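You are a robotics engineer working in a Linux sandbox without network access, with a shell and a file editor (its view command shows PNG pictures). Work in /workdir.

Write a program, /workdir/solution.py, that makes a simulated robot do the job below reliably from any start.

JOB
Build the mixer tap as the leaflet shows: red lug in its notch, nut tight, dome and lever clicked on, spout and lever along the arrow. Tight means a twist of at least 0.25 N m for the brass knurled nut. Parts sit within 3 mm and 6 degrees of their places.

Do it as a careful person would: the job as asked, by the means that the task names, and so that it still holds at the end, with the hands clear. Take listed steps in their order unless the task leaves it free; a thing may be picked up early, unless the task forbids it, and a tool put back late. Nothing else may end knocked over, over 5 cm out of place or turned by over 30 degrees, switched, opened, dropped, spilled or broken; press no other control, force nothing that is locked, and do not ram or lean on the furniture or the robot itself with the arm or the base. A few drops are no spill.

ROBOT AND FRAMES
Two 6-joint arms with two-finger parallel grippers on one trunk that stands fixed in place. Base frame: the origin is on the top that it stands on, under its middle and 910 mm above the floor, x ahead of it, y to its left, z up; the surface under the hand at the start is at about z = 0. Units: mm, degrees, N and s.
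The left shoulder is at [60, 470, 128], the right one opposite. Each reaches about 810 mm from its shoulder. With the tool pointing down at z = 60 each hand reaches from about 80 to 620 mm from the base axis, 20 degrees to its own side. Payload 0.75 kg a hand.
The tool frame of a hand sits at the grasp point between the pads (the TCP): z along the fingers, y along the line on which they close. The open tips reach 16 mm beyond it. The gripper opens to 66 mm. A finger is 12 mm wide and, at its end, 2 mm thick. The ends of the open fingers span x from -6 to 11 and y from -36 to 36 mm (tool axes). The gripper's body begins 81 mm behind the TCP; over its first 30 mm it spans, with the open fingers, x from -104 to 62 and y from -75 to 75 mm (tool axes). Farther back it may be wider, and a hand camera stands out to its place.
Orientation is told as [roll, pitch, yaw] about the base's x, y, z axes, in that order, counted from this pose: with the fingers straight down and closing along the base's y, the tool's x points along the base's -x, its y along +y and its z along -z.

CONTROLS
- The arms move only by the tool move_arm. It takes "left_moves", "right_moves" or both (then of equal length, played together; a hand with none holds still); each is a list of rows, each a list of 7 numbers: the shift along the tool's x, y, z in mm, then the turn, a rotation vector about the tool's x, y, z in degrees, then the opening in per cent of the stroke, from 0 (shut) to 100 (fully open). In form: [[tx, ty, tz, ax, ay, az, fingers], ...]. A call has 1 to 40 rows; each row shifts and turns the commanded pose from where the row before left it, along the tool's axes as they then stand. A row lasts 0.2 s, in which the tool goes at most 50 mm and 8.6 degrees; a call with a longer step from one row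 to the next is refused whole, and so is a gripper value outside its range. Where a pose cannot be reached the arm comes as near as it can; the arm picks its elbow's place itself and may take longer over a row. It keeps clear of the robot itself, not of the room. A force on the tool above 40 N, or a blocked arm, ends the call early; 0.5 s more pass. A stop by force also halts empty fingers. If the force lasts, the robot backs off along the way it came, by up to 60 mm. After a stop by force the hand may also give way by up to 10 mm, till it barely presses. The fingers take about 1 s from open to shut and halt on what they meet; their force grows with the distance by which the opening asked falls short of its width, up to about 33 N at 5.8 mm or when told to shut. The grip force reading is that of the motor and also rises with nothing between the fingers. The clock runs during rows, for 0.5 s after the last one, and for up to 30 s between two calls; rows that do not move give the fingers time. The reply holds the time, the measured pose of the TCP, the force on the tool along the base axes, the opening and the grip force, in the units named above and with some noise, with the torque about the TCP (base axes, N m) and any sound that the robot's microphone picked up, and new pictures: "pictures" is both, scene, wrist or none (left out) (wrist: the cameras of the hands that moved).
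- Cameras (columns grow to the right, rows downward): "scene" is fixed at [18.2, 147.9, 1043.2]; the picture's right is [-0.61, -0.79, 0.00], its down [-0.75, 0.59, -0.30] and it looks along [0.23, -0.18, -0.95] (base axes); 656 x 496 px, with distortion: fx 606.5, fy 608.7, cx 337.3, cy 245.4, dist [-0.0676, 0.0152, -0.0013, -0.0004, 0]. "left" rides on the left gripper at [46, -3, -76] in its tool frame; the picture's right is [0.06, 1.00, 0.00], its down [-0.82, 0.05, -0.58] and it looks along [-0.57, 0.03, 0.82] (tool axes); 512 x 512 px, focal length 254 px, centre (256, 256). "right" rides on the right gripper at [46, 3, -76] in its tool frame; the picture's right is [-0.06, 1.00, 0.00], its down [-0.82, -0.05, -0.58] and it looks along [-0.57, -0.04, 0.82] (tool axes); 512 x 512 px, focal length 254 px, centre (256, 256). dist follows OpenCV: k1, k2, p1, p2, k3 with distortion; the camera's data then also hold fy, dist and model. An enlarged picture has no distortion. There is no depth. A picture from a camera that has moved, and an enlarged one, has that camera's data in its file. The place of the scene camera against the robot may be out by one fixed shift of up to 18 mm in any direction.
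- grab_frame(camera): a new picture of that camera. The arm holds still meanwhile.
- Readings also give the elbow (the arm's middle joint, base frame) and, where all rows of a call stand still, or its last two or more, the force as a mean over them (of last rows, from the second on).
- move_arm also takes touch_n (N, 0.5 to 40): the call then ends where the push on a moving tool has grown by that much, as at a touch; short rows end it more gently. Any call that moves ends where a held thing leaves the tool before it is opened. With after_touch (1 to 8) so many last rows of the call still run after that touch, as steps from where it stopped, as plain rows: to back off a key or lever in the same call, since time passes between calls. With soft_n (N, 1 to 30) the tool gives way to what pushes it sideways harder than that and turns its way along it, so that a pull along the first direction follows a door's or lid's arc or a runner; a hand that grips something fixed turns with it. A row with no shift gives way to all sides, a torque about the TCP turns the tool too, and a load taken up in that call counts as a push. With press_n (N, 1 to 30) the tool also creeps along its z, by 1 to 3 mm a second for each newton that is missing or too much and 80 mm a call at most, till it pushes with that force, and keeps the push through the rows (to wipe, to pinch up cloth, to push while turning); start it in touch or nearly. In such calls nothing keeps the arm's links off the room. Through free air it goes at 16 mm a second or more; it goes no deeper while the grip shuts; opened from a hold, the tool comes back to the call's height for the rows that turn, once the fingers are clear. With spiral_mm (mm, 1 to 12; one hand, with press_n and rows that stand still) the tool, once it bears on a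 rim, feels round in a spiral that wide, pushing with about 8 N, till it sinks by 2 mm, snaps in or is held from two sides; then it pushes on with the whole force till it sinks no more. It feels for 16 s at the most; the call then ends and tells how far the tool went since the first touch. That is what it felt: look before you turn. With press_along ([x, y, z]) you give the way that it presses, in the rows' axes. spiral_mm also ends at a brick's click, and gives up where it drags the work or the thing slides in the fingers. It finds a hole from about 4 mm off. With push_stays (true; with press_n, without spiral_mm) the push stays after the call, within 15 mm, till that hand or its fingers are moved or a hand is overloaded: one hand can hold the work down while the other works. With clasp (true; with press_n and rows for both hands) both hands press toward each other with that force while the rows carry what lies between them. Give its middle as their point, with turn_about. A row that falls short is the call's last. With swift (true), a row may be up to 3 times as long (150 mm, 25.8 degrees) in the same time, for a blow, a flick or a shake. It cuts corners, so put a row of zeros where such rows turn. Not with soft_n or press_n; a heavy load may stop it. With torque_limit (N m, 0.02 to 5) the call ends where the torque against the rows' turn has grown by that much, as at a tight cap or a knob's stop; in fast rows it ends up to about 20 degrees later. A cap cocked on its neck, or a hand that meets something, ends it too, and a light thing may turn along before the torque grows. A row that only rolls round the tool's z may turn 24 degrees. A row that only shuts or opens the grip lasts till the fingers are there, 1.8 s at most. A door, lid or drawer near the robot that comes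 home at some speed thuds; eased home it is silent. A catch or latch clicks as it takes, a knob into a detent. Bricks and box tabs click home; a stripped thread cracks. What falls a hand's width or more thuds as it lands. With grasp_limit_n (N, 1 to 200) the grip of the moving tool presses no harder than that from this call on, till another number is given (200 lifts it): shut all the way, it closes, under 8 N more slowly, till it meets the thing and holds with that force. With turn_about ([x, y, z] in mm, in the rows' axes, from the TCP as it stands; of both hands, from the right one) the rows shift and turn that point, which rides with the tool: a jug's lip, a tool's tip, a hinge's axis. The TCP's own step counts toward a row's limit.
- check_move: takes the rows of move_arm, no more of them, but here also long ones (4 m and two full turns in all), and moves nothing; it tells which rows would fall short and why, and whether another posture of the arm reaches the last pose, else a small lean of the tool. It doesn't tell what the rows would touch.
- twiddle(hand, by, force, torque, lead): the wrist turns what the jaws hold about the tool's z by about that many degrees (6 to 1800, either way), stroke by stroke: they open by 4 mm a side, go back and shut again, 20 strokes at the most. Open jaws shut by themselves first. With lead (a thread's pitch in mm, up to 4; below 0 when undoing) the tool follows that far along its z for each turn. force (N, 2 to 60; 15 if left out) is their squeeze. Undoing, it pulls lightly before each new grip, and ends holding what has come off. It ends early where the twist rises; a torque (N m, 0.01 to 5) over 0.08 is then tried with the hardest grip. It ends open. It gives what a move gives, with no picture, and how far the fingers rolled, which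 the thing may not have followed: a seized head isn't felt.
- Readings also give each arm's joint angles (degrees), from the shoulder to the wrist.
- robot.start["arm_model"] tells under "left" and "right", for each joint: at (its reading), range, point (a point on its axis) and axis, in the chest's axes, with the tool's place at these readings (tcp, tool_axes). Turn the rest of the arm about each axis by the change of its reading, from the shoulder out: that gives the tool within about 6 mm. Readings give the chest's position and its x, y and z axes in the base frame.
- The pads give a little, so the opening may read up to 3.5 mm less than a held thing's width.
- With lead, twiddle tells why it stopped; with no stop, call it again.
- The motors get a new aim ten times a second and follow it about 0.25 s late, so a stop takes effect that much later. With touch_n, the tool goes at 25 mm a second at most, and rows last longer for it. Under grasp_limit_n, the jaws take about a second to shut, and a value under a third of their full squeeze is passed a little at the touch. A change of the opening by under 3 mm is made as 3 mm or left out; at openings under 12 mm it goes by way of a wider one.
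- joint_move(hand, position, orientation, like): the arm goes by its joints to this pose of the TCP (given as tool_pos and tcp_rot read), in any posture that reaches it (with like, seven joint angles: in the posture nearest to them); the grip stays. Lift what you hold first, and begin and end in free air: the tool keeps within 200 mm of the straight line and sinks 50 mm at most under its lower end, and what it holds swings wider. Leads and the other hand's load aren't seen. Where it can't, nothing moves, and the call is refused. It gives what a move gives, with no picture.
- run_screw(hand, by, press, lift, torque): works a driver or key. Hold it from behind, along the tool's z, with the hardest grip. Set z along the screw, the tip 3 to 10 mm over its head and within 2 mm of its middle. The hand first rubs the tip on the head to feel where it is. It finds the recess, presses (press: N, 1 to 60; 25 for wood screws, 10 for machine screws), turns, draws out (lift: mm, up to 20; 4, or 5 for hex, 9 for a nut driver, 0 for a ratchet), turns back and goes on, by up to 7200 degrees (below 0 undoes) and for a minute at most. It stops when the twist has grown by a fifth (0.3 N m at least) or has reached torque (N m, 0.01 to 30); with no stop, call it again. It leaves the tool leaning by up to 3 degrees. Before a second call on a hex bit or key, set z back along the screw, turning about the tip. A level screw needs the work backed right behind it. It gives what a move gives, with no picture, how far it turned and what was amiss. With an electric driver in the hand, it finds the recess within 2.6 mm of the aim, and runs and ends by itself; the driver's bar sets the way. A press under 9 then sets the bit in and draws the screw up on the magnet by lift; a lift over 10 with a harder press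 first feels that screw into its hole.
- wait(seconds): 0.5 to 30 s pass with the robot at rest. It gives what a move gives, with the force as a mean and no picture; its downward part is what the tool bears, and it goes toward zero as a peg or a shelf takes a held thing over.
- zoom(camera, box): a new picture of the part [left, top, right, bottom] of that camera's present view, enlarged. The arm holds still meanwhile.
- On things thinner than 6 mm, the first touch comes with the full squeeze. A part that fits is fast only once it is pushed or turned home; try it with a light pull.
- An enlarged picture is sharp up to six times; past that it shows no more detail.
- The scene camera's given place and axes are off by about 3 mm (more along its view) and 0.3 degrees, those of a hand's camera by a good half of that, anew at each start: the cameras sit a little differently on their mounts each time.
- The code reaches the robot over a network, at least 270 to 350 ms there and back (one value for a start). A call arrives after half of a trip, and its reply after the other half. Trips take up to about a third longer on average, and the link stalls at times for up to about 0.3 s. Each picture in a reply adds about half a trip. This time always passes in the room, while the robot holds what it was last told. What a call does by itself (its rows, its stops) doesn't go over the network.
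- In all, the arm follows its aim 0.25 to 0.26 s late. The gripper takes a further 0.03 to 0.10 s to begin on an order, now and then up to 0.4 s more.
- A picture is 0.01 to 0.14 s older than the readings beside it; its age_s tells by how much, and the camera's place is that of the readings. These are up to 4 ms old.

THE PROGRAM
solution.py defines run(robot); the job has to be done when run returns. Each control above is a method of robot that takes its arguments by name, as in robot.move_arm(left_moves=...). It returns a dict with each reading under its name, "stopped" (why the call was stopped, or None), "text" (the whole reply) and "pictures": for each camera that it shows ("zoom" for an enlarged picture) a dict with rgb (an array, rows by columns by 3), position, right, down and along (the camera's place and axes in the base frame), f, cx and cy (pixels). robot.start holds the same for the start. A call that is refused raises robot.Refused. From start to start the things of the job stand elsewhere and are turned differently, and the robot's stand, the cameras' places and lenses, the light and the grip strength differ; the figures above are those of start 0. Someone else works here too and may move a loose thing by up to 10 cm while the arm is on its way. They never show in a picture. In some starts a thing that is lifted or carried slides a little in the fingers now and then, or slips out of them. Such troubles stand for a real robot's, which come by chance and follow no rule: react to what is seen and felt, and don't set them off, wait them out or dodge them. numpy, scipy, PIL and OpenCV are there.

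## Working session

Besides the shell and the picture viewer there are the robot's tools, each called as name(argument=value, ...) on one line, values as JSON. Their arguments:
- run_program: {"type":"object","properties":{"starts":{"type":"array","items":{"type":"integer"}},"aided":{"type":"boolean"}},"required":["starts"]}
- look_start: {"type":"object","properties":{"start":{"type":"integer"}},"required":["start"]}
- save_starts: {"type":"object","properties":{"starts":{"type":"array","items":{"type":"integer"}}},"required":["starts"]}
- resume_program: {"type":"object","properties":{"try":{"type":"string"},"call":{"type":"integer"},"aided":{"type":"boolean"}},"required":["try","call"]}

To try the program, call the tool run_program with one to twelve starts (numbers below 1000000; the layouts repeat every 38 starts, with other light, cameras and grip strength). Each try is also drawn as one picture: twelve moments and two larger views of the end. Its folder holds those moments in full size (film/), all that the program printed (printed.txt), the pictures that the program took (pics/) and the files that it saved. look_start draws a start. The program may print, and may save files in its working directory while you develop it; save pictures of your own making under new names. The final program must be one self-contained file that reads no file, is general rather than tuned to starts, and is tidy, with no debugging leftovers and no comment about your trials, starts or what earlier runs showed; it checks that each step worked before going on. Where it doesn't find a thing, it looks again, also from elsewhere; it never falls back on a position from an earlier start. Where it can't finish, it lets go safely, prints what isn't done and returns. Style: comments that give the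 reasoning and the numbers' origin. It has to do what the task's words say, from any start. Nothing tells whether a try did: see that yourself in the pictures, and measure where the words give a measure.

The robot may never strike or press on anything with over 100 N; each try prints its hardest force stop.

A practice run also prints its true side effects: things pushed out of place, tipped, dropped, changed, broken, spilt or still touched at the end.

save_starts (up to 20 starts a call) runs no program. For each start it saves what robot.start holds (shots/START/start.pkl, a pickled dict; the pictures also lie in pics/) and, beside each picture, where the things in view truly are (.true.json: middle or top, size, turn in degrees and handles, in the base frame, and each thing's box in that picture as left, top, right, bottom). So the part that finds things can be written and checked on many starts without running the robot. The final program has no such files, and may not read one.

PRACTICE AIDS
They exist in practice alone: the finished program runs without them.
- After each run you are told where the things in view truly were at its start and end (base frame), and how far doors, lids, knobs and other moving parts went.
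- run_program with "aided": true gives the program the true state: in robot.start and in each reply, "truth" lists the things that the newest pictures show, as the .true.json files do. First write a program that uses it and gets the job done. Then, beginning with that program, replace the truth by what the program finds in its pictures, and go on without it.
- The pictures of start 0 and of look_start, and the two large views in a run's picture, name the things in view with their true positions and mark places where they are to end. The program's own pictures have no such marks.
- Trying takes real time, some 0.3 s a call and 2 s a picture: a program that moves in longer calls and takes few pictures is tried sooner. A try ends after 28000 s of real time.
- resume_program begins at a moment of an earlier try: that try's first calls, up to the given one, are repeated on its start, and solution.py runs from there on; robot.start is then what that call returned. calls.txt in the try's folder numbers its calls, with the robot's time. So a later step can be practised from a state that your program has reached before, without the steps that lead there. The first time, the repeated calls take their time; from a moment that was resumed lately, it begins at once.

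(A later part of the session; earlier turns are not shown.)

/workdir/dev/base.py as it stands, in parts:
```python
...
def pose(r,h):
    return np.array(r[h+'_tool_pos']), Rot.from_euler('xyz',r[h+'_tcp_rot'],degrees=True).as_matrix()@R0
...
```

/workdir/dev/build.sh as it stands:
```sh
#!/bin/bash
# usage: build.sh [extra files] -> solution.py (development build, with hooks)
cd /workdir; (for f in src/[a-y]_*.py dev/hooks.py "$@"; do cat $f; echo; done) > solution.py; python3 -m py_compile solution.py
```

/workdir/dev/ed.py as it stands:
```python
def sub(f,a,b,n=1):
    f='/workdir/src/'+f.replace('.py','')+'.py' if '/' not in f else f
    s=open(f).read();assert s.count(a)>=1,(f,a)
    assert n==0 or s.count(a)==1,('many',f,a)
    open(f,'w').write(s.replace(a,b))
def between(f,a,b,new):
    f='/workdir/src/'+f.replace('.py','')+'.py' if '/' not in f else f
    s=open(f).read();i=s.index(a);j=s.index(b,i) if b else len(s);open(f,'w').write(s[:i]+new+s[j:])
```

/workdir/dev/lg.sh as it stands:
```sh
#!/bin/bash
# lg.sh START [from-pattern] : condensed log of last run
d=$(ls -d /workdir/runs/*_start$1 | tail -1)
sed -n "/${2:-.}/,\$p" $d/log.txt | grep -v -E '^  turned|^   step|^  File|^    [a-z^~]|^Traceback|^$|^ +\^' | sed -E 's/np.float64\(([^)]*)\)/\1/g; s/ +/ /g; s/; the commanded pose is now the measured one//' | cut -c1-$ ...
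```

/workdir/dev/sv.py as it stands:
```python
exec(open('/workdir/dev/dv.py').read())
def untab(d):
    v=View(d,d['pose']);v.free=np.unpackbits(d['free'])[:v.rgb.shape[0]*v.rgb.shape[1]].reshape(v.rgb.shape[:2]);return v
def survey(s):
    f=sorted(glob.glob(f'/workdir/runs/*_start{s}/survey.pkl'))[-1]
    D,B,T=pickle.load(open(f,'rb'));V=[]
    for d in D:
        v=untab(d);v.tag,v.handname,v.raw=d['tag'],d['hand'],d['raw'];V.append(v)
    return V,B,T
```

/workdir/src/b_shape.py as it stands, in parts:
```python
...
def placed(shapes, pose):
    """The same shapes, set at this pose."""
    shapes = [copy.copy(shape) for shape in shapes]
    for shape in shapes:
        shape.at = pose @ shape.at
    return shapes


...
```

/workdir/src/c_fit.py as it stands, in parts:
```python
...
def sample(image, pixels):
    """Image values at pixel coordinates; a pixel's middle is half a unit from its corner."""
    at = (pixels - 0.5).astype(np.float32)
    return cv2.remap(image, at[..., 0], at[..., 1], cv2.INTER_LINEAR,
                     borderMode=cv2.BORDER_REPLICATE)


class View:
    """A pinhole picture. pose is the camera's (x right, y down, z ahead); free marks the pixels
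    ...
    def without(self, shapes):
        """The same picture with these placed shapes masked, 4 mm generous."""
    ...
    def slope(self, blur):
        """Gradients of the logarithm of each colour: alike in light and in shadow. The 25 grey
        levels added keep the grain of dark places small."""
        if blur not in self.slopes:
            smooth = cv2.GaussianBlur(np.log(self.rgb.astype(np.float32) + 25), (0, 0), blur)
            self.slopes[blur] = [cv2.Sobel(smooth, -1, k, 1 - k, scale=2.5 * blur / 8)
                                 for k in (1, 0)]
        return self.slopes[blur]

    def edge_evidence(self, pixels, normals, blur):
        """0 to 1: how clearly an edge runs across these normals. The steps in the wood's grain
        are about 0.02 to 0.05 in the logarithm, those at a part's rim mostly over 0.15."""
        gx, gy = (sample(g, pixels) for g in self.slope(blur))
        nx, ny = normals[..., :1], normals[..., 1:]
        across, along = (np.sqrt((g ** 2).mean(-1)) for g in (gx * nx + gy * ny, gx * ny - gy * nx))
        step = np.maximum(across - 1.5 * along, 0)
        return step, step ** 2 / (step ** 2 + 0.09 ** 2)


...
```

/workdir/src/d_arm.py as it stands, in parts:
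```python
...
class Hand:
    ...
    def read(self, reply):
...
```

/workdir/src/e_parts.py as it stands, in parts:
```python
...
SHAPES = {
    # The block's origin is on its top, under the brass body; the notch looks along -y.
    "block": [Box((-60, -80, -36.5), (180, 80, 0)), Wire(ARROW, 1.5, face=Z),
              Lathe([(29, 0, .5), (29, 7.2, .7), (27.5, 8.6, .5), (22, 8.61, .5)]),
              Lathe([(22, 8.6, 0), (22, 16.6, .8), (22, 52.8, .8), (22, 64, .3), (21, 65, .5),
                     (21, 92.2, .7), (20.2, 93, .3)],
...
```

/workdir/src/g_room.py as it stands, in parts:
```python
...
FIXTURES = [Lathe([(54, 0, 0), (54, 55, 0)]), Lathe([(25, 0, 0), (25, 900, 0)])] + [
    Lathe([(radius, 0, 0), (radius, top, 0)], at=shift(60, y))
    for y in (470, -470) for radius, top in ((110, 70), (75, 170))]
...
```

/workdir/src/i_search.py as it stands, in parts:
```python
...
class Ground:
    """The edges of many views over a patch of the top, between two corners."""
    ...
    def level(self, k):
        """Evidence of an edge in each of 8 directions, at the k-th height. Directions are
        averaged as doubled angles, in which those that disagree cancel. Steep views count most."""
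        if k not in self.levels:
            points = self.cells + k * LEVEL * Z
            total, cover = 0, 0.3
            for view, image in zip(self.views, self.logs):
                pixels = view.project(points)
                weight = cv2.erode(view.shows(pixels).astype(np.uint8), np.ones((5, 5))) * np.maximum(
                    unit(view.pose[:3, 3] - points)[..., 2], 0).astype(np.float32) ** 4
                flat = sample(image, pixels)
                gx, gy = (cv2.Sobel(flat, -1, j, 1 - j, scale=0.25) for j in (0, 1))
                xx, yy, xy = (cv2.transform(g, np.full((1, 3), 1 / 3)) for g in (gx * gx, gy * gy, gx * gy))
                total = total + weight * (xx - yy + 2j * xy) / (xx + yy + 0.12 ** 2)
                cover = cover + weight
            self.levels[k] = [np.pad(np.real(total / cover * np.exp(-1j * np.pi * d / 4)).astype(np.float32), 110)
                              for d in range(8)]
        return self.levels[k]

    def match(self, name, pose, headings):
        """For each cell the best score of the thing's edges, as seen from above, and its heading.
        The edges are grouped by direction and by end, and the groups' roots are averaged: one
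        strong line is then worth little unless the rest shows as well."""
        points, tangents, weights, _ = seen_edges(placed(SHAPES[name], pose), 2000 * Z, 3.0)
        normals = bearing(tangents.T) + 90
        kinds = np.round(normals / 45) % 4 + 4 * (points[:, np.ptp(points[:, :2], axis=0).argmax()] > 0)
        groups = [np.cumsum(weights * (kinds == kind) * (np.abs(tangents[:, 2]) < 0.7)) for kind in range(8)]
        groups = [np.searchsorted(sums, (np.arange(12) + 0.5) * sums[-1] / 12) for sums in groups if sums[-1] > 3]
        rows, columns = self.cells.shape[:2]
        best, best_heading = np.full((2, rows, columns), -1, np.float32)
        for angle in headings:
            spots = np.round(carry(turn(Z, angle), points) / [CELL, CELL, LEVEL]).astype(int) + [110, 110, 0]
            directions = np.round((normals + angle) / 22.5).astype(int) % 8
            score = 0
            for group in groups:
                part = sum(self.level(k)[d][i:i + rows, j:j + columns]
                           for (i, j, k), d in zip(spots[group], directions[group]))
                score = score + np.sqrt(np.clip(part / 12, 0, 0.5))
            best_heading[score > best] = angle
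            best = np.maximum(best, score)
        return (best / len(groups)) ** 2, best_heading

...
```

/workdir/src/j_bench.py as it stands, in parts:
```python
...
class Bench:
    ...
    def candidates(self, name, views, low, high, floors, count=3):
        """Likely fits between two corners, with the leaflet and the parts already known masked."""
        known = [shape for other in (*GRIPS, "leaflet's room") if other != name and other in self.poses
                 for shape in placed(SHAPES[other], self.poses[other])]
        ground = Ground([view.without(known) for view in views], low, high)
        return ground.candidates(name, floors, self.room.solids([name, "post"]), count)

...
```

```bash
cd /workdir; ls -la runs/025*; cat runs/025_start54/printed.txt | tail; tail -5 runs/025_start54/calls.txt | cut -c1-200; tail -3 runs/025_start54/log.txt; df -h /workdir /tmp; free -m; du -sh runs; ps aux --sort=-rss | head -5 | cut -c1-160
```

```text
runs/025_start46:
total 16140
drwxr-xr-x  4 agent agent     4096 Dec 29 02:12 .
drwxr-xr-x 69 agent agent     4096 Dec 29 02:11 ..
drwxr-xr-x  2 agent agent     4096 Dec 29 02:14 .link
-rw-r--r--  1 agent agent      792 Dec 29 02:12 log.txt
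drwxr-xr-x  2 agent agent     4096 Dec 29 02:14 pics
-rw-r--r--  1 agent agent        0 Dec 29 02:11 pics.pkl
-rw-r--r--  1 agent agent        0 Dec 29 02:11 printed.txt
-rw-r--r--  1 agent agent   107724 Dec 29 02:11 solution.py
-rw-r--r--  1 agent agent 16392367 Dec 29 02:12 survey2.pkl

runs/025_start47:
total 16140
drwxr-xr-x  4 agent agent     4096 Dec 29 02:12 .
drwxr-xr-x 69 agent agent     4096 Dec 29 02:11 ..
drwxr-xr-x  2 agent agent     4096 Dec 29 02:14 .link
-rw-r--r--  1 agent agent      818 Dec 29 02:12 log.txt
drwxr-xr-x  2 agent agent     4096 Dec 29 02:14 pics
-rw-r--r--  1 agent agent        0 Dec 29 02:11 pics.pkl
-rw-r--r--  1 agent agent        0 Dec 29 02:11 printed.txt
-rw-r--r--  1 agent agent   107724 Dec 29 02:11 solution.py
-rw-r--r--  1 agent agent 16392367 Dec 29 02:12 survey2.pkl

runs/025_start49:
total 16140
drwxr-xr-x  4 agent agent     4096 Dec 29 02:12 .
drwxr-xr-x 69 agent agent     4096 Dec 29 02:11 ..
drwxr-xr-x  2 agent agent     4096 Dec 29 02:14 .link
-rw-r--r--  1 agent agent      798 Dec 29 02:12 log.txt
drwxr-xr-x  2 agent agent     4096 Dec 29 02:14 pics
-rw-r--r--  1 agent agent        0 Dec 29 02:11 pics.pkl
-rw-r--r--  1 agent agent        0 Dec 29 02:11 printed.txt
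-rw-r--r--  1 agent agent   107724 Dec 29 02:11 solution.py
-rw-r--r--  1 agent agent 16392367 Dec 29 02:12 survey2.pkl

runs/025_start51:
total 16140
drwxr-xr-x  4 agent agent     4096 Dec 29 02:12 .
drwxr-xr-x 69 agent agent     4096 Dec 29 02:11 ..
drwxr-xr-x  2 agent agent     4096 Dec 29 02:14 .link
-rw-r--r--  1 agent agent      799 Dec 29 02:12 log.txt
drwxr-xr-x  2 agent agent     4096 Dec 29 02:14 pics
-rw-r--r--  1 agent agent        0 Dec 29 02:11 pics.pkl
-rw-r--r--  1 agent agent        0 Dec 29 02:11 printed.txt
-rw-r--r--  1 agent agent   107724 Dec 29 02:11 solution.py
-rw-r--r--  1 agent agent 16392367 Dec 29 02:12 survey2.pkl

runs/025_start52:
total 16140
drwxr-xr-x  4 agent agent     4096 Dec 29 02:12 .
drwxr-xr-x 69 agent agent     4096 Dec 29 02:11 ..
drwxr-xr-x  2 agent agent     4096 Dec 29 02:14 .link
-rw-r--r--  1 agent agent      805 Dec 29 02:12 log.txt
drwxr-xr-x  2 agent agent     4096 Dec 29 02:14 pics
-rw-r--r--  1 agent agent        0 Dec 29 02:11 pics.pkl
-rw-r--r--  1 agent agent        0 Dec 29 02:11 printed.txt
-rw-r--r--  1 agent agent   107724 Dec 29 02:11 solution.py
-rw-r--r--  1 agent agent 16392367 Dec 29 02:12 survey2.pkl

runs/025_start53:
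total 16140
drwxr-xr-x  4 agent agent     4096 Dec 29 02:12 .
drwxr-xr-x 69 agent agent     4096 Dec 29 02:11 ..
drwxr-xr-x  2 agent agent     4096 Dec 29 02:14 .link
-rw-r--r--  1 agent agent      782 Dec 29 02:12 log.txt
drwxr-xr-x  2 agent agent     4096 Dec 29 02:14 pics
-rw-r--r--  1 agent agent        0 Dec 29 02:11 pics.pkl
-rw-r--r--  1 agent agent        0 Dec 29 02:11 printed.txt
-rw-r--r--  1 agent agent   107724 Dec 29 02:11 solution.py
-rw-r--r--  1 agent agent 16392367 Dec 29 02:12 survey2.pkl

runs/025_start54:
total 17440
drwxr-xr-x  4 agent agent     4096 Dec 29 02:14 .
drwxr-xr-x 69 agent agent     4096 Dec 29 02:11 ..
-rw-r--r--  1 agent agent      766 Jan  1  1970 calls.txt
drwxr-xr-x  2 agent agent     4096 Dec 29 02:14 film
-rw-r--r--  1 agent agent  1326298 Jan  1  1970 film.png
-rw-r--r--  1 agent agent      800 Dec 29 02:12 log.txt
drwxr-xr-x  2 agent agent     4096 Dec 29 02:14 pics
-rw-r--r--  1 agent agent        0 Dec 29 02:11 pics.pkl
-rw-r--r--  1 agent agent        0 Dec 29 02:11 printed.txt
-rw-r--r--  1 agent agent   107724 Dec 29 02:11 solution.py
-rw-r--r--  1 agent agent 16392367 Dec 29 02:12 survey2.pkl

runs/025_start55:
total 16140
drwxr-xr-x  4 agent agent     4096 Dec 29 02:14 .
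drwxr-xr-x 69 agent agent     4096 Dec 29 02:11 ..
drwxr-xr-x  2 agent agent     4096 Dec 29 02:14 .link
-rw-r--r--  1 agent agent      836 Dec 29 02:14 log.txt
drwxr-xr-x  2 agent agent     4096 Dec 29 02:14 pics
-rw-r--r--  1 agent agent        0 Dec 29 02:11 pics.pkl
-rw-r--r--  1 agent agent        0 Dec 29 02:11 printed.txt
-rw-r--r--  1 agent agent   107724 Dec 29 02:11 solution.py
-rw-r--r--  1 agent agent 16392367 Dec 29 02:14 survey2.pkl
35 74.8 s grab_frame
36 77.8 s move_arm
37 78.1 s grab_frame
38 80.0 s move_arm
39 80.3 s grab_frame
 block 0.44 [ 6.18  0.11  1.37  0.2  -1.8  -0.  ]
 block 0.43 [ 6.24  0.82  0.67 -0.17 -1.24 -0.12]
calibrated [260.02  39.34  66.63  -1.15  -0.28 173.78] [1.37 1.4  1.16 1.5  1.64 0.74 0.71 0.71] [-0.39  0.1  -0.21 -0.54  1.66  1.17] [ 0.46  0.01 -0.13 -1.31 -0.23 -3.04]
Filesystem      Size  Used Avail Use% Mounted on
/dev/vda        252G  3.1G   79G   4% /
/dev/vda        252G  3.1G   79G   4% /
               total        used        free      shared  buff/cache   available
Mem:            3984         341        3594          13         267        3643
Swap:              0           0           0
1.5G	runs
USER       PID %CPU %MEM    VSZ   RSS TTY      STAT START   TIME COMMAND
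root         1  0.4  0.3  64936 12824 ?        S<Ll 01:09   0:18 /process_api --firecracker-init --addr 0.0.0.0:2024 --max-ws-buffer-size 32768 --block-local-co
agent     6807  0.0  0.1   7112  4200 ?        R    02:22   0:00 ps aux --sort=-rss
agent     6809  0.0  0.0   7696  3360 ?        S    02:22   0:00 cut -c1-160
```

```bash
cd /workdir; dmesg 2>/dev/null | tail -5; cat dev/dv.py | head -40; cat dev/det6.py
```

```text
import sys,json,pickle,glob,time
for _f in sorted(glob.glob('/workdir/src/[a-y]_*.py')): exec(compile(open(_f).read(),_f,'exec'))
from PIL import Image
np.set_printoptions(precision=2,suppress=True,linewidth=170)
def loadpic(f):
    p=json.load(open(f[:-4]+'.json'))
    for k in('position','right','down','along'): p[k]=np.array(p[k])
    p['rgb']=np.array(Image.open(f).convert('RGB')); return p
def overlay(view,items,s=1,step=1.0,gamma=.75,text=None,crop=None):
    im=(255*(view.rgb/255.)**gamma).astype(np.uint8)
    im=cv2.resize(im,None,fx=s,fy=s,interpolation=cv2.INTER_CUBIC)
    cols=[(0,255,0),(255,0,255),(0,255,255),(255,255,0),(255,0,0),(80,80,255)]
    allu=[]
    for k,(sh,T) in enumerate(items):
        P,D,w,_=seen_edges(sh,carry(inv(T),view.pose[:3,3]),step)
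        u=view.project(carry(T,P));u=u[view.shows(u)]*s;allu.append(u)
        for x,y in u.astype(int): im[y,x]=cols[k%6]
    if crop is not None and len(np.vstack(allu)):
        u=np.vstack(allu);c=(u.min(0)+u.max(0))/2;h=int(max(u.max(0)-u.min(0))/2+20)
        im=np.pad(im,((h,h),(h,h),(0,0)))[int(c[1]):int(c[1])+2*h,int(c[0]):int(c[0])+2*h]
        im=cv2.resize(im,(crop,crop),interpolation=cv2.INTER_AREA)
    im=np.ascontiguousarray(im)
    if text: cv2.putText(im,text,(3,14),0,.5,(0,255,0),1)
    return im
def grid(ims,cols,out):
    h=max(i.shape[0] for i in ims);w=max(i.shape[1] for i in ims)
    W=np.zeros((h*((len(ims)+cols-1)//cols),w*min(cols,len(ims)),3),np.uint8)
    for k,i in enumerate(ims): W[h*(k//cols):h*(k//cols)+i.shape[0],w*(k%cols):w*(k%cols)+i.shape[1]]=i
    Image.fromarray(W).save('/workdir/v/'+out+'.png')
def start_truth(s):
    T={}
    for c in ('scene','left','right'):
        for t in json.load(open(f'/workdir/shots/{s%38}/pics/000_{c}.true.json'))['things']: T[t['name']]=t
    return T
def lastrun(s): return sorted(glob.glob(f'/workdir/runs/*_start{s}'))[-1]
exec(open('/workdir/dev/sv.py').read())
def sol(n,P): return [x for x in placed(SHAPES[n],P) if not isinstance(x,Wire)]
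NAMES={'tap body block':'block','tap cartridge':'cartridge','swivel spout':'spout','brass knurled nut':'nut','chrome dome cover':'dome','tap lever':'lever','tap leaflet':'leaflet','tap parts board':'board'}
for s in sys.argv[1:]:
    if '_' in s:
        D,B,_=pickle.load(open(f'/workdir/runs/{s}/survey2.pkl','rb'));V=[untab(d) for d in D];T={NAMES.get(k,k):v for k,v in start_truth(int(s.split('start')[1])).items()}
    else: V,B,T=survey(int(s))
    t0=time.time();G=Ground(V,(0,-540),(580,540))
    off=B[:2,3]+60*B[:2,0]-np.array(T['block']['centre'][:2])
    K=[];out=[];others=FIXTURES+sol('block',B)
    L=[f for f in Ground(V,(300,-450),(800,450)).candidates("leaflet",[5],FIXTURES,5) if f.pose[0,0]>0]
    others+=sol('leaflet',shift(*L[0].pose[:2,3])@turn(Z,yaw(L[0].pose)))
    for name in ('spout','post','nut','dome','cartridge','lever'):
        C=Ground([v.without(K) for v in V],(0,-540),(580,540)).candidates(name,(0,9),others)
        if name=='post':
            b=T['board'];c=np.array(b['centre'][:2])+off+carry(turn(Z,b['yaw']),(205,105,0))[:2]
        elif name not in T: continue
        else: c=np.array(T[name]['centre'][:2])+off
        d=[np.linalg.norm(middle_of(name,f.pose)[:2]-c) for f in C]
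        hit=[(i,int(tilt(f.pose)),round(float(f.merit),2)) for i,f in enumerate(C) if d[i]<(40 if name=='post' else 25)]
        wrong=[round(float(f.merit),2) for i,f in enumerate(C) if d[i]>=(40 if name=='post' else 25)]
        out.append(f"{name[:3]} t{T.get(name,{}).get('tilt')} {hit[:1]} w{wrong[:1]}")
        if hit and name!='post': others=others+sol(name,C[hit[0][0]].pose);K+=sol(name,C[hit[0][0]].pose)
    print(s,round(time.time()-t0),re.sub(r"[\[\](),]",'',' | '.join(out)),flush=True)
```

```bash
cd /workdir; cat > dev/mem.py <<'EOF'
exec(open('/workdir/dev/dv.py').read())
import resource,os
os.chdir('/tmp');exec(open('/workdir/dev/hooks.py').read())
def log(*a): pass
def untab(d):
    v=View(d,d['pose']);v.free=np.unpackbits(d['free'])[:v.rgb.shape[0]*v.rgb.shape[1]].reshape(v.rgb.shape[:2]);return v
def rss(): return resource.getrusage(resource.RUSAGE_SELF).ru_maxrss//1024
D,B,_=pickle.load(open(f'/workdir/runs/{sys.argv[1]}/survey2.pkl','rb'));V=[untab(d) for d in D];print(len(V),rss())
t0=time.time();L=Ground(V,(300,-450),(800,450)).candidates("leaflet",[5],FIXTURES,5);print('leaf',rss(),round(time.time()-t0),round(L[0].merit,3),L[0].pose[:3,3].round(1))
S=FIXTURES+[x for x in placed(SHAPES['block'],B) if not isinstance(x,Wire)]
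for n in ('spout','nut','dome','cartridge','lever'):
    t0=time.time();L=Ground([v.without([]) for v in V],(0,-540),(580,540)).candidates(n,(0,9),S);print(n,rss(),round(time.time()-t0),round(L[0].merit,3),L[0].pose[:3,3].round(1))
t0=time.time();L=Ground([v.without([]) for v in V],(-80,-700),(640,700)).candidates('spout',(0,9,66),S);print(n,rss(),round(time.time()-t0),round(L[0].merit,3),L[0].pose[:3,3].round(1))
EOF
python3 dev/mem.py 025_start54
```

```text
20 114
leaf 372 3 0.092 [471.5  44.   10. ]
spout 544 13 0.338 [ 228.2 -357.    29.3]
nut 544 5 0.529 [170.5 261.4   8.6]
dome 544 6 0.469 [244.  210.8   5.5]
cartridge 544 5 0.233 [ 262.9 -104.6   11.5]
lever 544 9 0.401 [356.2 342.2  10.8]
lever 726 24 0.338 [ 228.2 -357.    29.3]
```

```bash
cd /workdir; cat > /tmp/e.py <<'EOF'
exec(open('/workdir/dev/ed.py').read())
sub('i_search','''            self.levels[k] = [np.pad(np.real(total / cover * np.exp(-1j * np.pi * d / 4)).astype(np.float32), 110)
                              for d in range(8)]''','''            self.levels[k] = [np.pad(np.round(100 * np.real(total / cover * np.exp(-1j * np.pi * d / 4))), 110)
                              .astype(np.int8) for d in range(8)]''')
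sub('i_search','''"""Evidence of an edge in each of 8 directions, at the k-th height. Directions are
        averaged as doubled angles, in which those that disagree cancel. Steep views count most."""''','''"""Evidence of an edge (per cent) in each of 8 directions, at the k-th height. Directions are
        averaged as doubled angles, in which those that disagree cancel. Steep views count most."""''')
sub('i_search','''                part = sum(self.level(k)[d][i:i + rows, j:j + columns]
                           for (i, j, k), d in zip(spots[group], directions[group]))
                score = score + np.sqrt(np.clip(part / 12, 0, 0.5))''','''                part = np.zeros((rows, columns), np.int16)
                for (i, j, k), d in zip(spots[group], directions[group]):
                    part += self.level(k)[d][i:i + rows, j:j + columns]
                score = score + np.sqrt(np.clip(part / np.float32(1200), 0, 0.5))''')
sub('c_fit','''        levels added keep the grain of dark places small."""''','''        levels added keep the grain of dark places small. They are kept in thousandths."""''')
sub('c_fit','''[cv2.Sobel(smooth, -1, k, 1 - k, scale=2.5 * blur / 8)
                                 for k in (1, 0)]''','''[np.round(cv2.Sobel(smooth, -1, k, 1 - k, scale=2500 * blur / 8)).astype(np.int16)
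                                 for k in (1, 0)]''')
sub('c_fit','gx, gy = (sample(g, pixels) for g in self.slope(blur))','gx, gy = (sample(g, pixels) / np.float32(1000) for g in self.slope(blur))')
EOF
python3 /tmp/e.py; python3 dev/mem.py 025_start54; dev/build.sh; rm -rf runs/025_start{46,47,49,51,52,53,55}/pics; du -sh runs
```

```text
20 114
leaf 286 3 0.092 [471.6  44.   10. ]
spout 337 12 0.338 [ 228.3 -357.    29.3]
nut 337 5 0.529 [170.5 261.4   8.5]
dome 337 6 0.469 [244.  210.8   5.5]
cartridge 337 5 0.231 [ 262.9 -104.5   11.5]
lever 337 9 0.4 [356.2 342.2  10.8]
lever 408 21 0.338 [ 228.3 -357.    29.3]
1.5G	runs
```

run_program(starts=[46,47,49,51,52,53])

```text
start 46: the program ran to its end; ended at 1060 s after 373 calls; force stops 0; side effects: none; picture: runs/026_start46/film.png
truly, at the start (base frame, mm): tap body block middle [291.0, 25.0, 84.0], turned 3.0 degrees; tap cartridge middle [192.0, 220.0, 42.0], turned 84.0 degrees; swivel spout middle [289.0, -304.0, 26.0], turned 99.0 degrees; brass knurled nut middle [278.0, 250.0, 23.0], turned 39.0 degrees; chrome dome cover middle [178.0, -105.0, 36.0], turned 5.0 degrees; tap lever middle [271.0, 335.0, 14.0], turned 1.0 degrees; tap parts board middle [263.0, -28.0, 40.0], turned -97.0 degrees; tap leaflet middle [604.0, -84.0, 133.0], turned -86.0 degrees
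truly, at the end (base frame, mm): tap body block middle [289.0, 22.0, 84.0], turned 3.0 degrees; tap cartridge middle [229.0, 17.0, 164.0], turned 2.0 degrees; swivel spout middle [315.0, 23.0, 133.0], turned 2.0 degrees; brass knurled nut middle [229.0, 19.0, 161.0], turned -16.0 degrees; chrome dome cover middle [229.0, 19.0, 157.0], turned 38.0 degrees; tap lever middle [267.0, 21.0, 205.0], turned 2.0 degrees
The tap is built.

start 47: the program ran to its end; ended at 860 s after 336 calls; force stops 0; side effects: none; picture: runs/026_start47/film.png
truly, at the start (base frame, mm): tap body block middle [223.0, 34.0, 84.0], turned -173.0 degrees; tap cartridge middle [156.0, 369.0, 33.0], turned 48.0 degrees; swivel spout middle [302.0, -253.0, 30.0], turned 100.0 degrees; brass knurled nut middle [265.0, 341.0, 20.0], turned 81.0 degrees; chrome dome cover middle [161.0, 240.0, 36.0], turned -16.0 degrees; tap lever middle [433.0, 285.0, 28.0], turned 35.0 degrees; tap parts board middle [271.0, -12.0, 40.0], turned -94.0 degrees; tap leaflet middle [603.0, -72.0, 133.0], turned -95.0 degrees
truly, at the end (base frame, mm): tap body block middle [227.0, 30.0, 84.0], turned -175.0 degrees; tap cartridge middle [287.0, 37.0, 164.0], turned -175.0 degrees; swivel spout middle [201.0, 30.0, 133.0], turned -176.0 degrees; brass knurled nut middle [286.0, 36.0, 161.0], turned 93.0 degrees; chrome dome cover middle [286.0, 36.0, 157.0], turned -24.0 degrees; tap lever middle [249.0, 31.0, 205.0], turned -173.0 degrees
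The tap is built.

start 49: the program ran to its end; ended at 917 s after 335 calls; force stops 0; side effects: none; picture: runs/026_start49/film.png
truly, at the start (base frame, mm): tap body block middle [226.0, -52.0, 84.0], turned 38.0 degrees; tap cartridge middle [88.0, 196.0, 17.0], turned -90.0 degrees; swivel spout middle [326.0, -283.0, 30.0], turned 28.0 degrees; chrome dome cover middle [339.0, 138.0, 36.0], turned -15.0 degrees; tap lever middle [363.0, 397.0, 19.0], turned 64.0 degrees; tap parts board middle [290.0, -26.0, 40.0], turned -92.0 degrees; tap leaflet middle [599.0, 81.0, 133.0], turned -81.0 degrees
truly, at the end (base frame, mm): tap body block middle [226.0, -50.0, 84.0], turned 37.0 degrees; swivel spout middle [247.0, -35.0, 133.0], turned 37.0 degrees; chrome dome cover middle [179.0, -87.0, 157.0], turned -81.0 degrees; tap lever middle [208.0, -62.0, 205.0], turned 40.0 degrees
The tap is built.

start 51: the program ran to its end; ended at 795 s after 299 calls; force stops 0; side effects: none; picture: runs/026_start51/film.png
truly, at the start (base frame, mm): tap body block middle [297.0, 7.0, 84.0], turned -18.0 degrees; tap cartridge middle [281.0, 172.0, 42.0], turned 44.0 degrees; swivel spout middle [289.0, -200.0, 67.0], turned -2.0 degrees; brass knurled nut middle [297.0, 290.0, 23.0], turned -3.0 degrees; chrome dome cover middle [163.0, 291.0, 36.0], turned 82.0 degrees; tap lever middle [437.0, 307.0, 28.0], turned -64.0 degrees; tap parts board middle [291.0, 0.0, 40.0], turned -92.0 degrees; tap leaflet middle [589.0, -48.0, 133.0], turned -93.0 degrees
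truly, at the end (base frame, mm): tap body block middle [298.0, 5.0, 84.0], turned -17.0 degrees; tap cartridge middle [240.0, 22.0, 164.0], turned -17.0 degrees; swivel spout middle [323.0, -1.0, 133.0], turned -17.0 degrees; brass knurled nut middle [241.0, 23.0, 161.0], turned 121.0 degrees; chrome dome cover middle [241.0, 23.0, 157.0], turned 80.0 degrees; tap lever middle [277.0, 12.0, 205.0], turned -17.0 degrees
The tap is built.

start 52: the program ran to its end; ended at 1001 s after 441 calls; force stops 0; side effects: none; picture: runs/026_start52/film.png
truly, at the start (base frame, mm): tap body block middle [290.0, 28.0, 84.0], turned -180.0 degrees; tap cartridge middle [174.0, 222.0, 42.0], turned -89.0 degrees; swivel spout middle [325.0, -190.0, 30.0], turned 119.0 degrees; brass knurled nut middle [335.0, 261.0, 23.0], turned -65.0 degrees; chrome dome cover middle [153.0, 359.0, 32.0], turned -68.0 degrees; tap lever middle [451.0, 281.0, 28.0], turned -16.0 degrees; tap parts board middle [293.0, 12.0, 40.0], turned -91.0 degrees
truly, at the end (base frame, mm): tap body block middle [291.0, 28.0, 84.0], turned -180.0 degrees; tap cartridge middle [351.0, 29.0, 164.0], turned 178.0 degrees; swivel spout middle [265.0, 29.0, 133.0], turned 179.0 degrees; brass knurled nut middle [352.0, 27.0, 168.0], turned -1.0 degrees; chrome dome cover middle [153.0, 359.0, 32.0], turned -67.0 degrees; tap lever middle [452.0, 281.0, 28.0], turned -16.0 degrees
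Stopped: the nut is not home. Not done: nut, dome, lever.

start 53: the program ran to its end; ended at 937 s after 356 calls; force stops 0; side effects: none; picture: runs/026_start53/film.png
truly, at the start (base frame, mm): tap body block middle [248.0, -47.0, 84.0], turned -94.0 degrees; tap cartridge middle [163.0, 149.0, 42.0], turned -100.0 degrees; swivel spout middle [248.0, -325.0, 27.0], turned -103.0 degrees; brass knurled nut middle [288.0, 210.0, 23.0], turned 16.0 degrees; chrome dome cover middle [139.0, 230.0, 33.0], turned 15.0 degrees; tap lever middle [323.0, 306.0, 13.0], turned -11.0 degrees; tap parts board middle [288.0, -49.0, 40.0], turned -94.0 degrees; tap leaflet middle [606.0, 4.0, 133.0], turned -87.0 degrees
truly, at the end (base frame, mm): tap body block middle [250.0, -50.0, 84.0], turned -94.0 degrees; tap cartridge middle [253.0, 9.0, 164.0], turned -100.0 degrees; swivel spout middle [249.0, -76.0, 133.0], turned -94.0 degrees; brass knurled nut middle [254.0, 9.0, 161.0], turned -171.0 degrees; chrome dome cover middle [254.0, 9.0, 157.0], turned 52.0 degrees; tap lever middle [251.0, -29.0, 205.0], turned -95.0 degrees
The tap is built.
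```

```bash
cd /workdir; W=200 dev/lg.sh 52 '===== nut' | head -70; echo ==53; W=200 dev/lg.sh 53 '===== cart' | sed '/===== nut/q'
```

```text
===== nut 752.1 369.5
choose nut 1.87 ('left', 48.7, 'lean', 8, 'way', 0)
 refit nut 0.69 493 1 [ 2.48 -2.27 0.84 -0.27 -0.69 0. ]
 shut nut t=766.0 gap=47.2 F=[0.6 0.3 3.8] T=[ 0.04 0.21 -0.03]
 refit nut 0.66 353 1 [-0.02 -1.82 0.22 -0.18 -0.4 -0. ]
 refit nut 0.77 355 1 [-1.03 0.56 -0.1 -0.58 -0.06 0. ]
 block 0.48 970 1 top moved [-0.11 0.72 -0.63] [ 0.33 -0.42 -0.19]
 above [ -0.55 0.11 95.82 0.06 0.22 150. ] t=786.2 gap=46.8 F=[-3. 4. -2.2] T=[-0.11 -0.06 0.02]
 press 5 {} [ -0.13 0.99 88.28 0.21 -0.44 149.98] t=789.4 gap=46.4 F=[ 2.4 -3.6 4.6] T=[ 0.09 0.12 -0.01]
 press 1 {} [ -0.14 1.01 88.28 0.31 -0.52 149.97] t=791.9 gap=46.4 F=[ 1.5 -2.9 2.4] T=[ 0.12 0.08 -0.01]
 block 0.48 1889 1 top moved [-0.77 -0.76 0.91] [-0.73 0.31 0.65]
check nut 0.39 [(0.39, 833)] [ -1.25 0.88 86.54 -6.27 2.92 149.83]
stroke nut -300 159.45 ('left', 'lean', 8.0, 'arc', -180)
 refit nut 0.65 442 3 [ 3.43 -0.68 1.24 -6.82 -8.1 0. ]
<run_path>.Trouble: a pose is out of reach
TROUBLE Trouble('a pose is out of reach')
 block 0.5 1866 1 top moved [0.58 0.03 0.42] [-0.06 -0. -0.13]
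check nut 0.44 [(0.44, 790)] [ 0.83 -0.1 85.51 -5.27 -7.7 0.09]
stroke nut -300 304.79 ('left', 'lean', 0.0, 'arc', -300)
 refit nut 0.56 439 1 [-1.09 2.1 1.56 -3.1 -3.24 0.01]
<run_path>.Trouble: a pose is out of reach
TROUBLE Trouble('a pose is out of reach')
 block 0.51 1794 1 top moved [0.08 0.19 0.67] [-0.26 -0.11 -0.64]
check nut 0.44 [(0.44, 821)] [-1.17 0.06 86.4 -4.67 -3.71 0.1 ]
stroke nut -300 157.21 ('left', 'lean', 8.0, 'arc', -180)
 refit nut 0.65 443 3 [ 2.62 -0.12 0.01 -6.38 -8.09 -0. ]
<run_path>.Trouble: a pose is out of reach
TROUBLE Trouble('a pose is out of reach')
 block 0.48 2004 1 top moved [-0.15 -0.32 -0.7 ] [0.33 0.28 0.18]
check nut 0.47 [(0.47, 797)] [ 0.28 0.06 87.2 -4.3 -7.49 0.46]
stroke nut -300 169.1 ('left', 'lean', 8.0, 'arc', -210)
 refit nut 0.65 444 3 [ 1.59 0.36 0.25 -6.8 -8.45 -0. ]
<run_path>.Trouble: a pose is out of reach
TROUBLE Trouble('a pose is out of reach')
 block 0.45 1638 1 top moved [1.19 0.79 0.44] [-0.5 0.07 0.05]
check nut 0.44 [(0.44, 728)] [-0.25 -0.72 87.59 -6.34 -8. 0.01]
stroke nut -300 160.26 ('left', 'lean', 8.0, 'arc', -180)
 refit nut 0.64 444 3 [ 0.85 0.18 -0.83 -6.24 -8.4 -0. ]
<run_path>.Trouble: a pose is out of reach
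TROUBLE Trouble('a pose is out of reach')
 block 0.5 1885 1 top moved [-1.46 -0.34 -0.28] [ 0.16 -0.17 0.44]
check nut 0.48 [(0.48, 792)] [ 0.31 -0.31 86.85 -4.51 -6.99 0.46]
stroke nut -300 160.43 ('left', 'lean', 8.0, 'arc', -180)
 refit nut 0.64 434 3 [ 1.82 0.25 0.31 -6.45 -8.14 -0. ]
<run_path>.Trouble: a pose is out of reach
TROUBLE Trouble('a pose is out of reach')
 block 0.49 1868 1 top moved [ 0.34 -0.15 -0.13] [ 0.21 -0.05 -0.07]
check nut 0.44 [(0.44, 789)] [ 0.76 -0.24 85.46 -5.37 -7.68 0.05]
stroke nut -300 303.46 ('left', 'lean', 0.0, 'arc', -300)
 refit nut 0.6 432 1 [-0.65 1.84 1.8 -3.87 -3.72 0. ]
<run_path>.Trouble: a pose is out of reach
TROUBLE Trouble('a pose is out of reach')
 block 0.49 1880 1 top moved [-0.13 -0.11 -0.02] [-0.01 -0.02 0.11]
check nut 0.4 [(0.4, 823)] [-1.13 0.61 86.44 -3.49 -4.43 0.04]
stroke nut -300 159.4 ('left', 'lean', 8.0, 'arc', -180)
 refit nut 0.64 443 3 [ 3.01 -0.64 0.68 -6.72 -8.09 -0. ]
<run_path>.Trouble: a pose is out of reach
TROUBLE Trouble('a pose is out of reach')
 block 0.47 1756 1 top moved [-0.02 0.14 0.28] [-0.18 0.07 -0.5 ]
check nut 0.49 [(0.49, 809)] [-0.04 -0.3 86.55 -5.61 -6.75 0.48]
stroke nut -300 161.71 ('left', 'lean', 8.0, 'arc', -210)
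 refit nut 0.66 442 3 [ 1.95 0.46 0.57 -6.42 -8.39 0. ]
<run_path>.Trouble: a pose is out of reach
TROUBLE Trouble('a pose is out of reach')
 block 0.49 1976 1 top moved [ 0.03 -0.05 -0.48] [0.23 0.08 0.04]
check nut 0.54 [(0.54, 789)] [ 0.35 -0.21 86.95 -5.2 -7.38 0.47]
stroke nut -300 168.18 ('left', 'lean', 8.0, 'arc', -210)
 refit nut 0.65 447 3 [ 1.17 0.54 0.59 -6.7 -8.45 -0. ]
<run_path>.Trouble: a pose is out of reach
TROUBLE Trouble('a pose is out of reach')
==53
===== cartridge 340.9 285.2
choose cartridge 0.02 ('left', 35.2, 'lean', 0, 'way', 0)
 refit cartridge 0.61 389 1 [ 0.45 -0. -0.25 0.01 -0.2 -0.12]
 shut cartridge t=351.7 gap=33.3 F=[-0.4 0.6 3.7] T=[-0.07 0.1 -0.01]
 refit cartridge 0.63 327 1 [-0.09 -0.36 -0.17 0.23 -0.03 0.05]
 refit cartridge 0.65 326 1 [-0.04 0.26 -0.61 -0. 0.06 0.14]
 block 0.52 917 1 top moved [-0.23 0.58 -0.9 ] [-0.04 -0.02 -0.09]
 above [-1.11 -0.22 94.19 -0.19 0.37 -0.11] t=376.6 gap=33.3 F=[-1. 1.1 -2.6] T=[-0.06 -0.02 -0.01]
 press 5 {} [ 0.48 -0.68 65.43 0.01 -0.07 0.3 ] t=381.2 gap=33.3 F=[ 2.3 -5. 2.9] T=[ 0.07 -0.01 0.01]
 press 1 {} [ 0.39 -0.79 65.53 0.01 -0.07 0.3 ] t=383.7 gap=33.3 F=[ 1.6 -3. 1.2] T=[0.05 0. 0.01]
 block 0.53 2527 1 top moved [ 0.4 -0.35 0.95] [ 0.07 0.07 -0.02]
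 red 0.59 0.0
check cartridge 0.53 [(0.55, 155), (0.36, 131), (0.57, 168), (0.54, 63), (0.69, 66)] [ 0.08 -0.46 64.77 0.38 0.12 0.77]
===== nut 395.4 285.2
```

```bash
cd /workdir; W=170 dev/lg.sh 53 '===== nut' | grep -v -E '^ block'; grep -E '^  turned|^   step' runs/026_start53/log.txt | tail -22 | cut -c1-150
```

```text
===== nut 395.4 285.2
choose nut 1.48 ('left', 48.7, 'lean', 0, 'way', 0)
 refit nut 0.72 494 1 [ 0.16 -0.2 -0.17 -0.14 0.09 -0. ]
 shut nut t=407.3 gap=46.2 F=[-0.1 0.3 3.5] T=[ 0.13 -0.07 0.03]
 refit nut 0.67 400 1 [-0.21 -0.58 0.5 0.3 -0.35 0. ]
 !! t=412.4 gap=0.0 F=[-1.5 1.8 -1. ] T=[-0.1 -0.07 0.02] stopped in row 6 (left hand): the held thing left the tool []
<run_path>.Trouble: stopped in row 6 (left hand): the held thing left the tool
TROUBLE Trouble('stopped in row 6 (left hand): the held thing left the tool')
 recognise nut [(0.69, 0), (0.69, 0), (0.69, 0), (0.69, 0), (0.69, 0), (0.69, 0), (0.69, 0), (0.69, 0), (0.69, 0)]
inspect nut 0.7 0.7 1000 mid [305. 155. 20.] tilt 0 yaw -90
choose nut 1.48 ('left', 48.7, 'lean', 0, 'way', 0)
 refit nut 0.72 492 1 [-0.18 -0.35 -0.34 -0.23 0.02 -0. ]
 shut nut t=455.6 gap=47.5 F=[-0.7 0.1 4.6] T=[-0.03 0.16 0.02]
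 refit nut 0.65 401 1 [-0.41 -0.04 0.63 0.19 -0.39 0. ]
 refit nut 0.71 397 1 [ 0.05 -0.01 -0.37 -0.06 -0.03 -0. ]
 above [-0.35 0.17 97.16 0.22 0.04 0.15] t=473.8 gap=47.2 F=[ 0.7 -1.1 0.3] T=[ 0.07 0.02 -0.01]
 press 5 {} [ 1.9 -0.95 92.84 -0.06 -0.49 -0.17] t=477.4 gap=46.2 F=[ 1. -2.6 5.2] T=[ 0.05 -0.07 0.01]
 !! t=490.6 gap=46.2 F=[0. 1.2 6.9] T=[-0.1 -0.06 -0.02] stopped in row 5 (left hand): it sank and bears again, or is held from two sides ['the left tool went since the f
 press 6 {'spiral_mm': np.int64(3)} [-0.75 -1.3 89.02 -0.31 -0.88 -0.07] t=490.6 gap=46.2 F=[0. 1.2 6.9] T=[-0.1 -0.06 -0.02]
 press 7 {} [-0.11 -0.91 87.82 -0.14 -1.36 0.09] t=492.5 gap=46.2 F=[ 0.2 -0.3 7.3] T=[ 0.2 0.04 -0.03]
 press 1 {} [-0.78 -0.9 87.92 -0.31 -0.88 0.04] t=494.9 gap=46.2 F=[-0.3 1.2 -0.1] T=[ 0.09 0.07 -0.04]
check nut 0.6 [(0.6, 791)] [-0.86 -0.85 87.42 -3.65 6.26 0.05]
stroke nut -300 352.92 ('left', 'lean', 0.0, 'arc', -300)
 refit nut 0.65 452 1 [ 0.39 0.93 -0.04 -1.25 3.35 0. ]
 shut nut t=520.6 gap=46.2 F=[ 2.1 -5.6 1.4] T=[0.09 0.04 0. ]
 stroke -299 299 [-1.33 0.67 86.84 -0.13 0.28 61.04] t=550.5 gap=46.2 F=[-0.4 -2.2 0.6] T=[0.08 0.1 0.04]
 refit nut 0.73 405 1 [-0.67 -0.54 -2.17 0.26 0.01 0. ]
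 shut nut t=569.0 gap=46.2 F=[ 0.5 -1.6 -0.9] T=[-0.03 0.02 -0.01]
 stroke -299 598 [ 0.15 0.23 83.9 -0.12 -0.47 61.42] t=598.8 gap=46.2 F=[ 0.1 -1.3 2.2] T=[0.18 0.16 0.08]
 refit nut 0.75 394 1 [ 0.15 0.62 0.5 0.23 -0.02 0. ]
 shut nut t=616.1 gap=46.2 F=[ 0. 0.1 -0.4] T=[ 0.11 0.07 -0.04]
 stroke -299 896 [ 0.38 0.1 83.26 0.06 -0.37 61.21] t=647.1 gap=46.2 F=[-0.8 1.8 0. ] T=[ 0.09 -0.07 0.03]
 refit nut 0.73 375 1 [ 0.57 0.23 -0.19 0.24 -0.03 -0. ]
 shut nut t=663.0 gap=46.2 F=[ 2. -4.7 0.3] T=[ 0.06 0.03 -0.03]
 stroke -298 1195 [-0.38 0.29 82.12 0.11 0.18 61.78] t=693.6 gap=46.2 F=[-1.3 1.3 -0.3] T=[ 0.46 -0.36 0.04]
 refit nut 0.73 360 1 [-0.09 0.33 0.15 0.27 -0.03 -0. ]
 shut nut t=710.0 gap=46.5 F=[ 0.8 -2. -2.2] T=[ 0.05 0.02 -0.02]
 stroke -300 1495 [ 0.06 0.39 81.82 0.64 0.03 60. ] t=739.9 gap=46.2 F=[ 0.6 -3.3 1.2] T=[ 0.6 -0.25 0.07]
 refit nut 0.78 367 1 [ 0.07 0.68 -1.07 0.25 0.03 -0. ]
 shut nut t=757.0 gap=46.2 F=[-0.8 1.5 1.9] T=[0.25 0.12 0.01]
 !! t=768.4 gap=46.2 F=[ 2.3 -2.4 4.4] T=[ 0.44 -0.05 -0.17] stopped in row 16 (left hand): the torque grew by the amount asked []
 stroke -107 1602 [ 0.31 -0.04 80.35 0.36 0.02 -109.06] t=777.2 gap=46.2 F=[-2. 0.3 0.2] T=[-0.09 0.04 0.59]
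check nut 0.63 [(0.63, 765)] [ -0.16 -0.37 80.64 0.12 0.28 -109.06]
===== dome 789.8 285.2
choose dome 0.16 ('left', 55.2, 'lean', 8, 'way', 0)
 refit dome 0.61 316 1 [ 0.14 -0.83 0.98 -0.48 -0.25 -0. ]
 shut dome t=802.9 gap=53.8 F=[-0.5 0.3 2.6] T=[-0.14 -0.09 -0.06]
 refit dome 0.61 268 1 [ 0.08 -0.9 0.65 -0.63 -0.58 -0. ]
 refit dome 0.65 268 1 [-0.1 0.1 0.15 -0.01 0.06 -0. ]
 above [ 0.13 0.14 113.45 0.11 -0.22 45.19] t=817.8 gap=53.8 F=[ 1.8 -5.5 2.3] T=[ 0.05 0.05 -0.03]
 press 5 {} [ 0.36 -0.58 65.34 0.04 -0.76 45.22] t=823.5 gap=53.8 F=[ 1.9 -4.9 1.7] T=[0.1 0.04 0.01]
 press 10 {} [ 0.71 -0.43 65.22 0.13 -1.47 45.28] t=825.5 gap=53.8 F=[0.1 0.3 8.7] T=[0.19 0.11 0. ]
 press 14 {} [ 1.25 -0.21 65.13 0.15 -2.5 45.35] t=827.6 gap=53.8 F=[-0.5 1.3 12.8] T=[0.16 0.12 0. ]
 press 18 {} [ 1.45 -0.09 64.83 0.23 -3.11 45.4 ] t=829.6 gap=53.8 F=[-1.3 3.5 16.6] T=[0.18 0.09 0.02]
 !! t=831.7 gap=53.5 F=[-2. 4.7 19.6] T=[ 0.19 -0.02 0.14] None ['heard: snap']
 press 22 {} [ 2.9 0.74 59.64 0.15 -3.8 46.37] t=831.7 gap=53.5 F=[-2. 4.7 19.6] T=[ 0.19 -0.02 0.14]
 press 1 {} [ 2.28 0.55 59.41 0.17 -2.46 46.1 ] t=834.1 gap=53.5 F=[-0.1 0.4 5.2] T=[-0.12 -0.13 0.08]
check dome 0.57 [(0.57, 529)] [-0.16 -0.3 63.66 0.33 0.02 46.12]
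===== lever 845.5 285.2
choose lever 0.21 ('left', 45, 'lean', 8, 'way', 0)
 refit lever 0.5 516 1 [-0.35 1.95 -0.27 4.7 -0.48 -0.14]
 shut lever t=859.8 gap=43.6 F=[0.2 0.4 1.6] T=[ 0.05 -0.03 0.01]
 refit lever 0.54 312 1 [ 0.49 -0.11 -0.4 0.79 -0.33 0.34]
 refit lever 0.58 314 1 [ 0.5 0.17 -0.59 0.06 -0.11 0.09]
 above [ -0.22 0.2 135.59 0.01 -0.2 0.06] t=879.8 gap=43.6 F=[-0.8 0.2 -1.8] T=[-0.01 -0.02 -0.01]
 press 5 {} [ 1.18 0.26 127.82 0.07 -0.74 0.07] t=883.3 gap=43.6 F=[ 0.4 -2.1 4. ] T=[ 0.07 0. -0.02]
 !! t=888.4 gap=43.6 F=[-0. -1.5 5.6] T=[0.18 0.05 0.02] stopped in row 5 (left hand): it sank and bears again, or is held from two sides ['the left tool went since the f
 press 6 {'spiral_mm': np.int64(3)} [ 0.26 -0.28 119.78 0.73 -0.92 0.39] t=888.4 gap=43.6 F=[-0. -1.5 5.6] T=[0.18 0.05 0.02]
 press 7 {} [ 0.29 -0.21 119.68 0.97 -1.36 0.34] t=890.2 gap=43.6 F=[ 0.6 -1.7 6.6] T=[0.09 0.07 0.02]
 press 10 {} [ 0.42 -0.12 119.68 1.21 -1.79 0.39] t=892.3 gap=43.6 F=[ 0.4 -0.9 8.6] T=[ 0.08 0.25 -0.03]
 press 14 {} [ 0.68 -0.14 119.61 1.37 -2.29 0.32] t=894.3 gap=43.6 F=[ 0. -0. 12.9] T=[ 0.08 0.25 -0.05]
 press 18 {} [ 0.85 -0.01 119.61 1.71 -2.89 0.38] t=896.4 gap=43.6 F=[-0.6 1.7 16.2] T=[ 0.09 0.23 -0.05]
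 press 22 {} [ 1. 0.1 119.51 2.01 -3.42 0.44] t=898.4 gap=43.6 F=[-1.6 3.8 20.9] T=[ 0.12 0.2 -0.09]
 !! t=900.5 gap=43.6 F=[-2.4 4.5 25.1] T=[0.14 0.12 0.02] None ['heard: snap']
 press 26 {} [ 1.15 -0.29 118.51 2.25 -3.85 0.5 ] t=900.5 gap=43.6 F=[-2.4 4.5 25.1] T=[0.14 0.12 0.02]
 press 1 {} [ 0.67 -0.42 118.37 1.11 -1.6 0.58] t=902.9 gap=43.6 F=[-2.1 4.1 6.2] T=[-0.04 -0.16 0.09]
check lever 0.49 [(0.45, 433), (0.48, 341), (0.63, 55), (0.72, 55)] [ 0.33 -0.49 118.79 -0.92 0.28 -1.19]
check spout 0.39 [(0.36, 329), (0.42, 165), (0.4, 86)] [ 0.09 0.02 8.68 -0.1 -0.61 0.03]
  turned -298.6 False 0.08 [ 0.15  0.23 83.9 ] t=598.8 gap=46.2 F=[ 0.1 -1.3  2.2] T=[0.18 0.16 0.08]
  turned -74.4 False 0.08 [ 0.1  -0.29 84.43] t=624.8 gap=46.2 F=[-1.8  3.2  0.5] T=[-0.4   0.07  0.08]
  turned -148.9 False -0.01 [ 0.3  -0.47 84.19] t=632.2 gap=46.2 F=[-3.8  6.7 -0.8] T=[ 0.09 -0.27 -0.01]
  turned -223.7 False 0.06 [ 0.13 -0.17 83.96] t=639.6 gap=46.2 F=[-2.1  3.  -0.5] T=[0.29 0.08 0.06]
  turned -298.8 False 0.03 [ 0.38  0.1  83.26] t=647.1 gap=46.2 F=[-0.8  1.8  0. ] T=[ 0.09 -0.07  0.03]
  turned -74.3 False 0.09 [-0.73 -0.59 83.1 ] t=670.8 gap=46.2 F=[-1.6  3.  -6. ] T=[ 0.15 -0.16  0.09]
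  turned -149.0 False 0.04 [-0.93 -0.56 82.77] t=678.7 gap=46.2 F=[-2.1  3.3  0.6] T=[ 0.08 -0.27  0.04]
  turned -223.5 False 0.1 [-0.48 -0.09 82.62] t=686.1 gap=46.2 F=[0.1 1.9 1.9] T=[ 0.22 -0.12  0.1 ]
  turned -298.2 False 0.04 [-0.38  0.29 82.12] t=693.6 gap=46.2 F=[-1.3  1.3 -0.3] T=[ 0.46 -0.36  0.04]
  turned -74.3 False 0.08 [ 0.02 -0.22 82.38] t=717.5 gap=46.2 F=[-1.   3.8 -9.1] T=[-0.08 -0.09  0.08]
  turned -149.7 False 0.05 [-0.2  -0.13 82.12] t=725.0 gap=46.2 F=[-2.3  5.2 -5.9] T=[-0.18 -0.19  0.05]
  turned -224.7 False 0.07 [-0.09  0.25 81.93] t=732.4 gap=46.2 F=[0.5 0.3 0.7] T=[ 0.31 -0.02  0.07]
  turned -300.0 False 0.07 [ 0.06  0.39 81.82] t=739.9 gap=46.2 F=[ 0.6 -3.3  1.2] T=[ 0.6  -0.25  0.07]
  turned -74.2 False 0.04 [ 0.46 -0.13 80.36] t=764.4 gap=46.2 F=[-2.7  7.2 -0.2] T=[-0.31 -0.09  0.04]
  turned -107.1 True -0.17 [ 0.38 -0.05 80.35] t=768.4 gap=46.2 F=[ 2.3 -2.4  4.4] T=[ 0.44 -0.05 -0.17]
   step -106.95 -0.01 t=769.7 gap=46.2 F=[ 0.2 -3.5  4.3] T=[ 0.58 -0.15 -0.01]
   step -106.95 0.04 t=770.9 gap=46.2 F=[-1.4  1.8 -0.4] T=[ 0.16 -0.28  0.04]
   step -106.96 0.24 t=772.2 gap=46.2 F=[-0.5  1.4  0.8] T=[ 0.13 -0.23  0.24]
   step -107.06 0.34 t=773.5 gap=46.2 F=[-1.3  1.9  0.2] T=[-0.22  0.04  0.34]
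   step -107.55 0.41 t=774.8 gap=46.2 F=[-2.   1.1  0.7] T=[-0.15  0.    0.41]
   step -108.26 0.47 t=776.0 gap=46.2 F=[-1.4  1.5  0.3] T=[-0.14  0.06  0.47]
   step -109.06 0.59 t=777.2 gap=46.2 F=[-2.   0.3  0.2] T=[-0.09  0.04  0.59]
```

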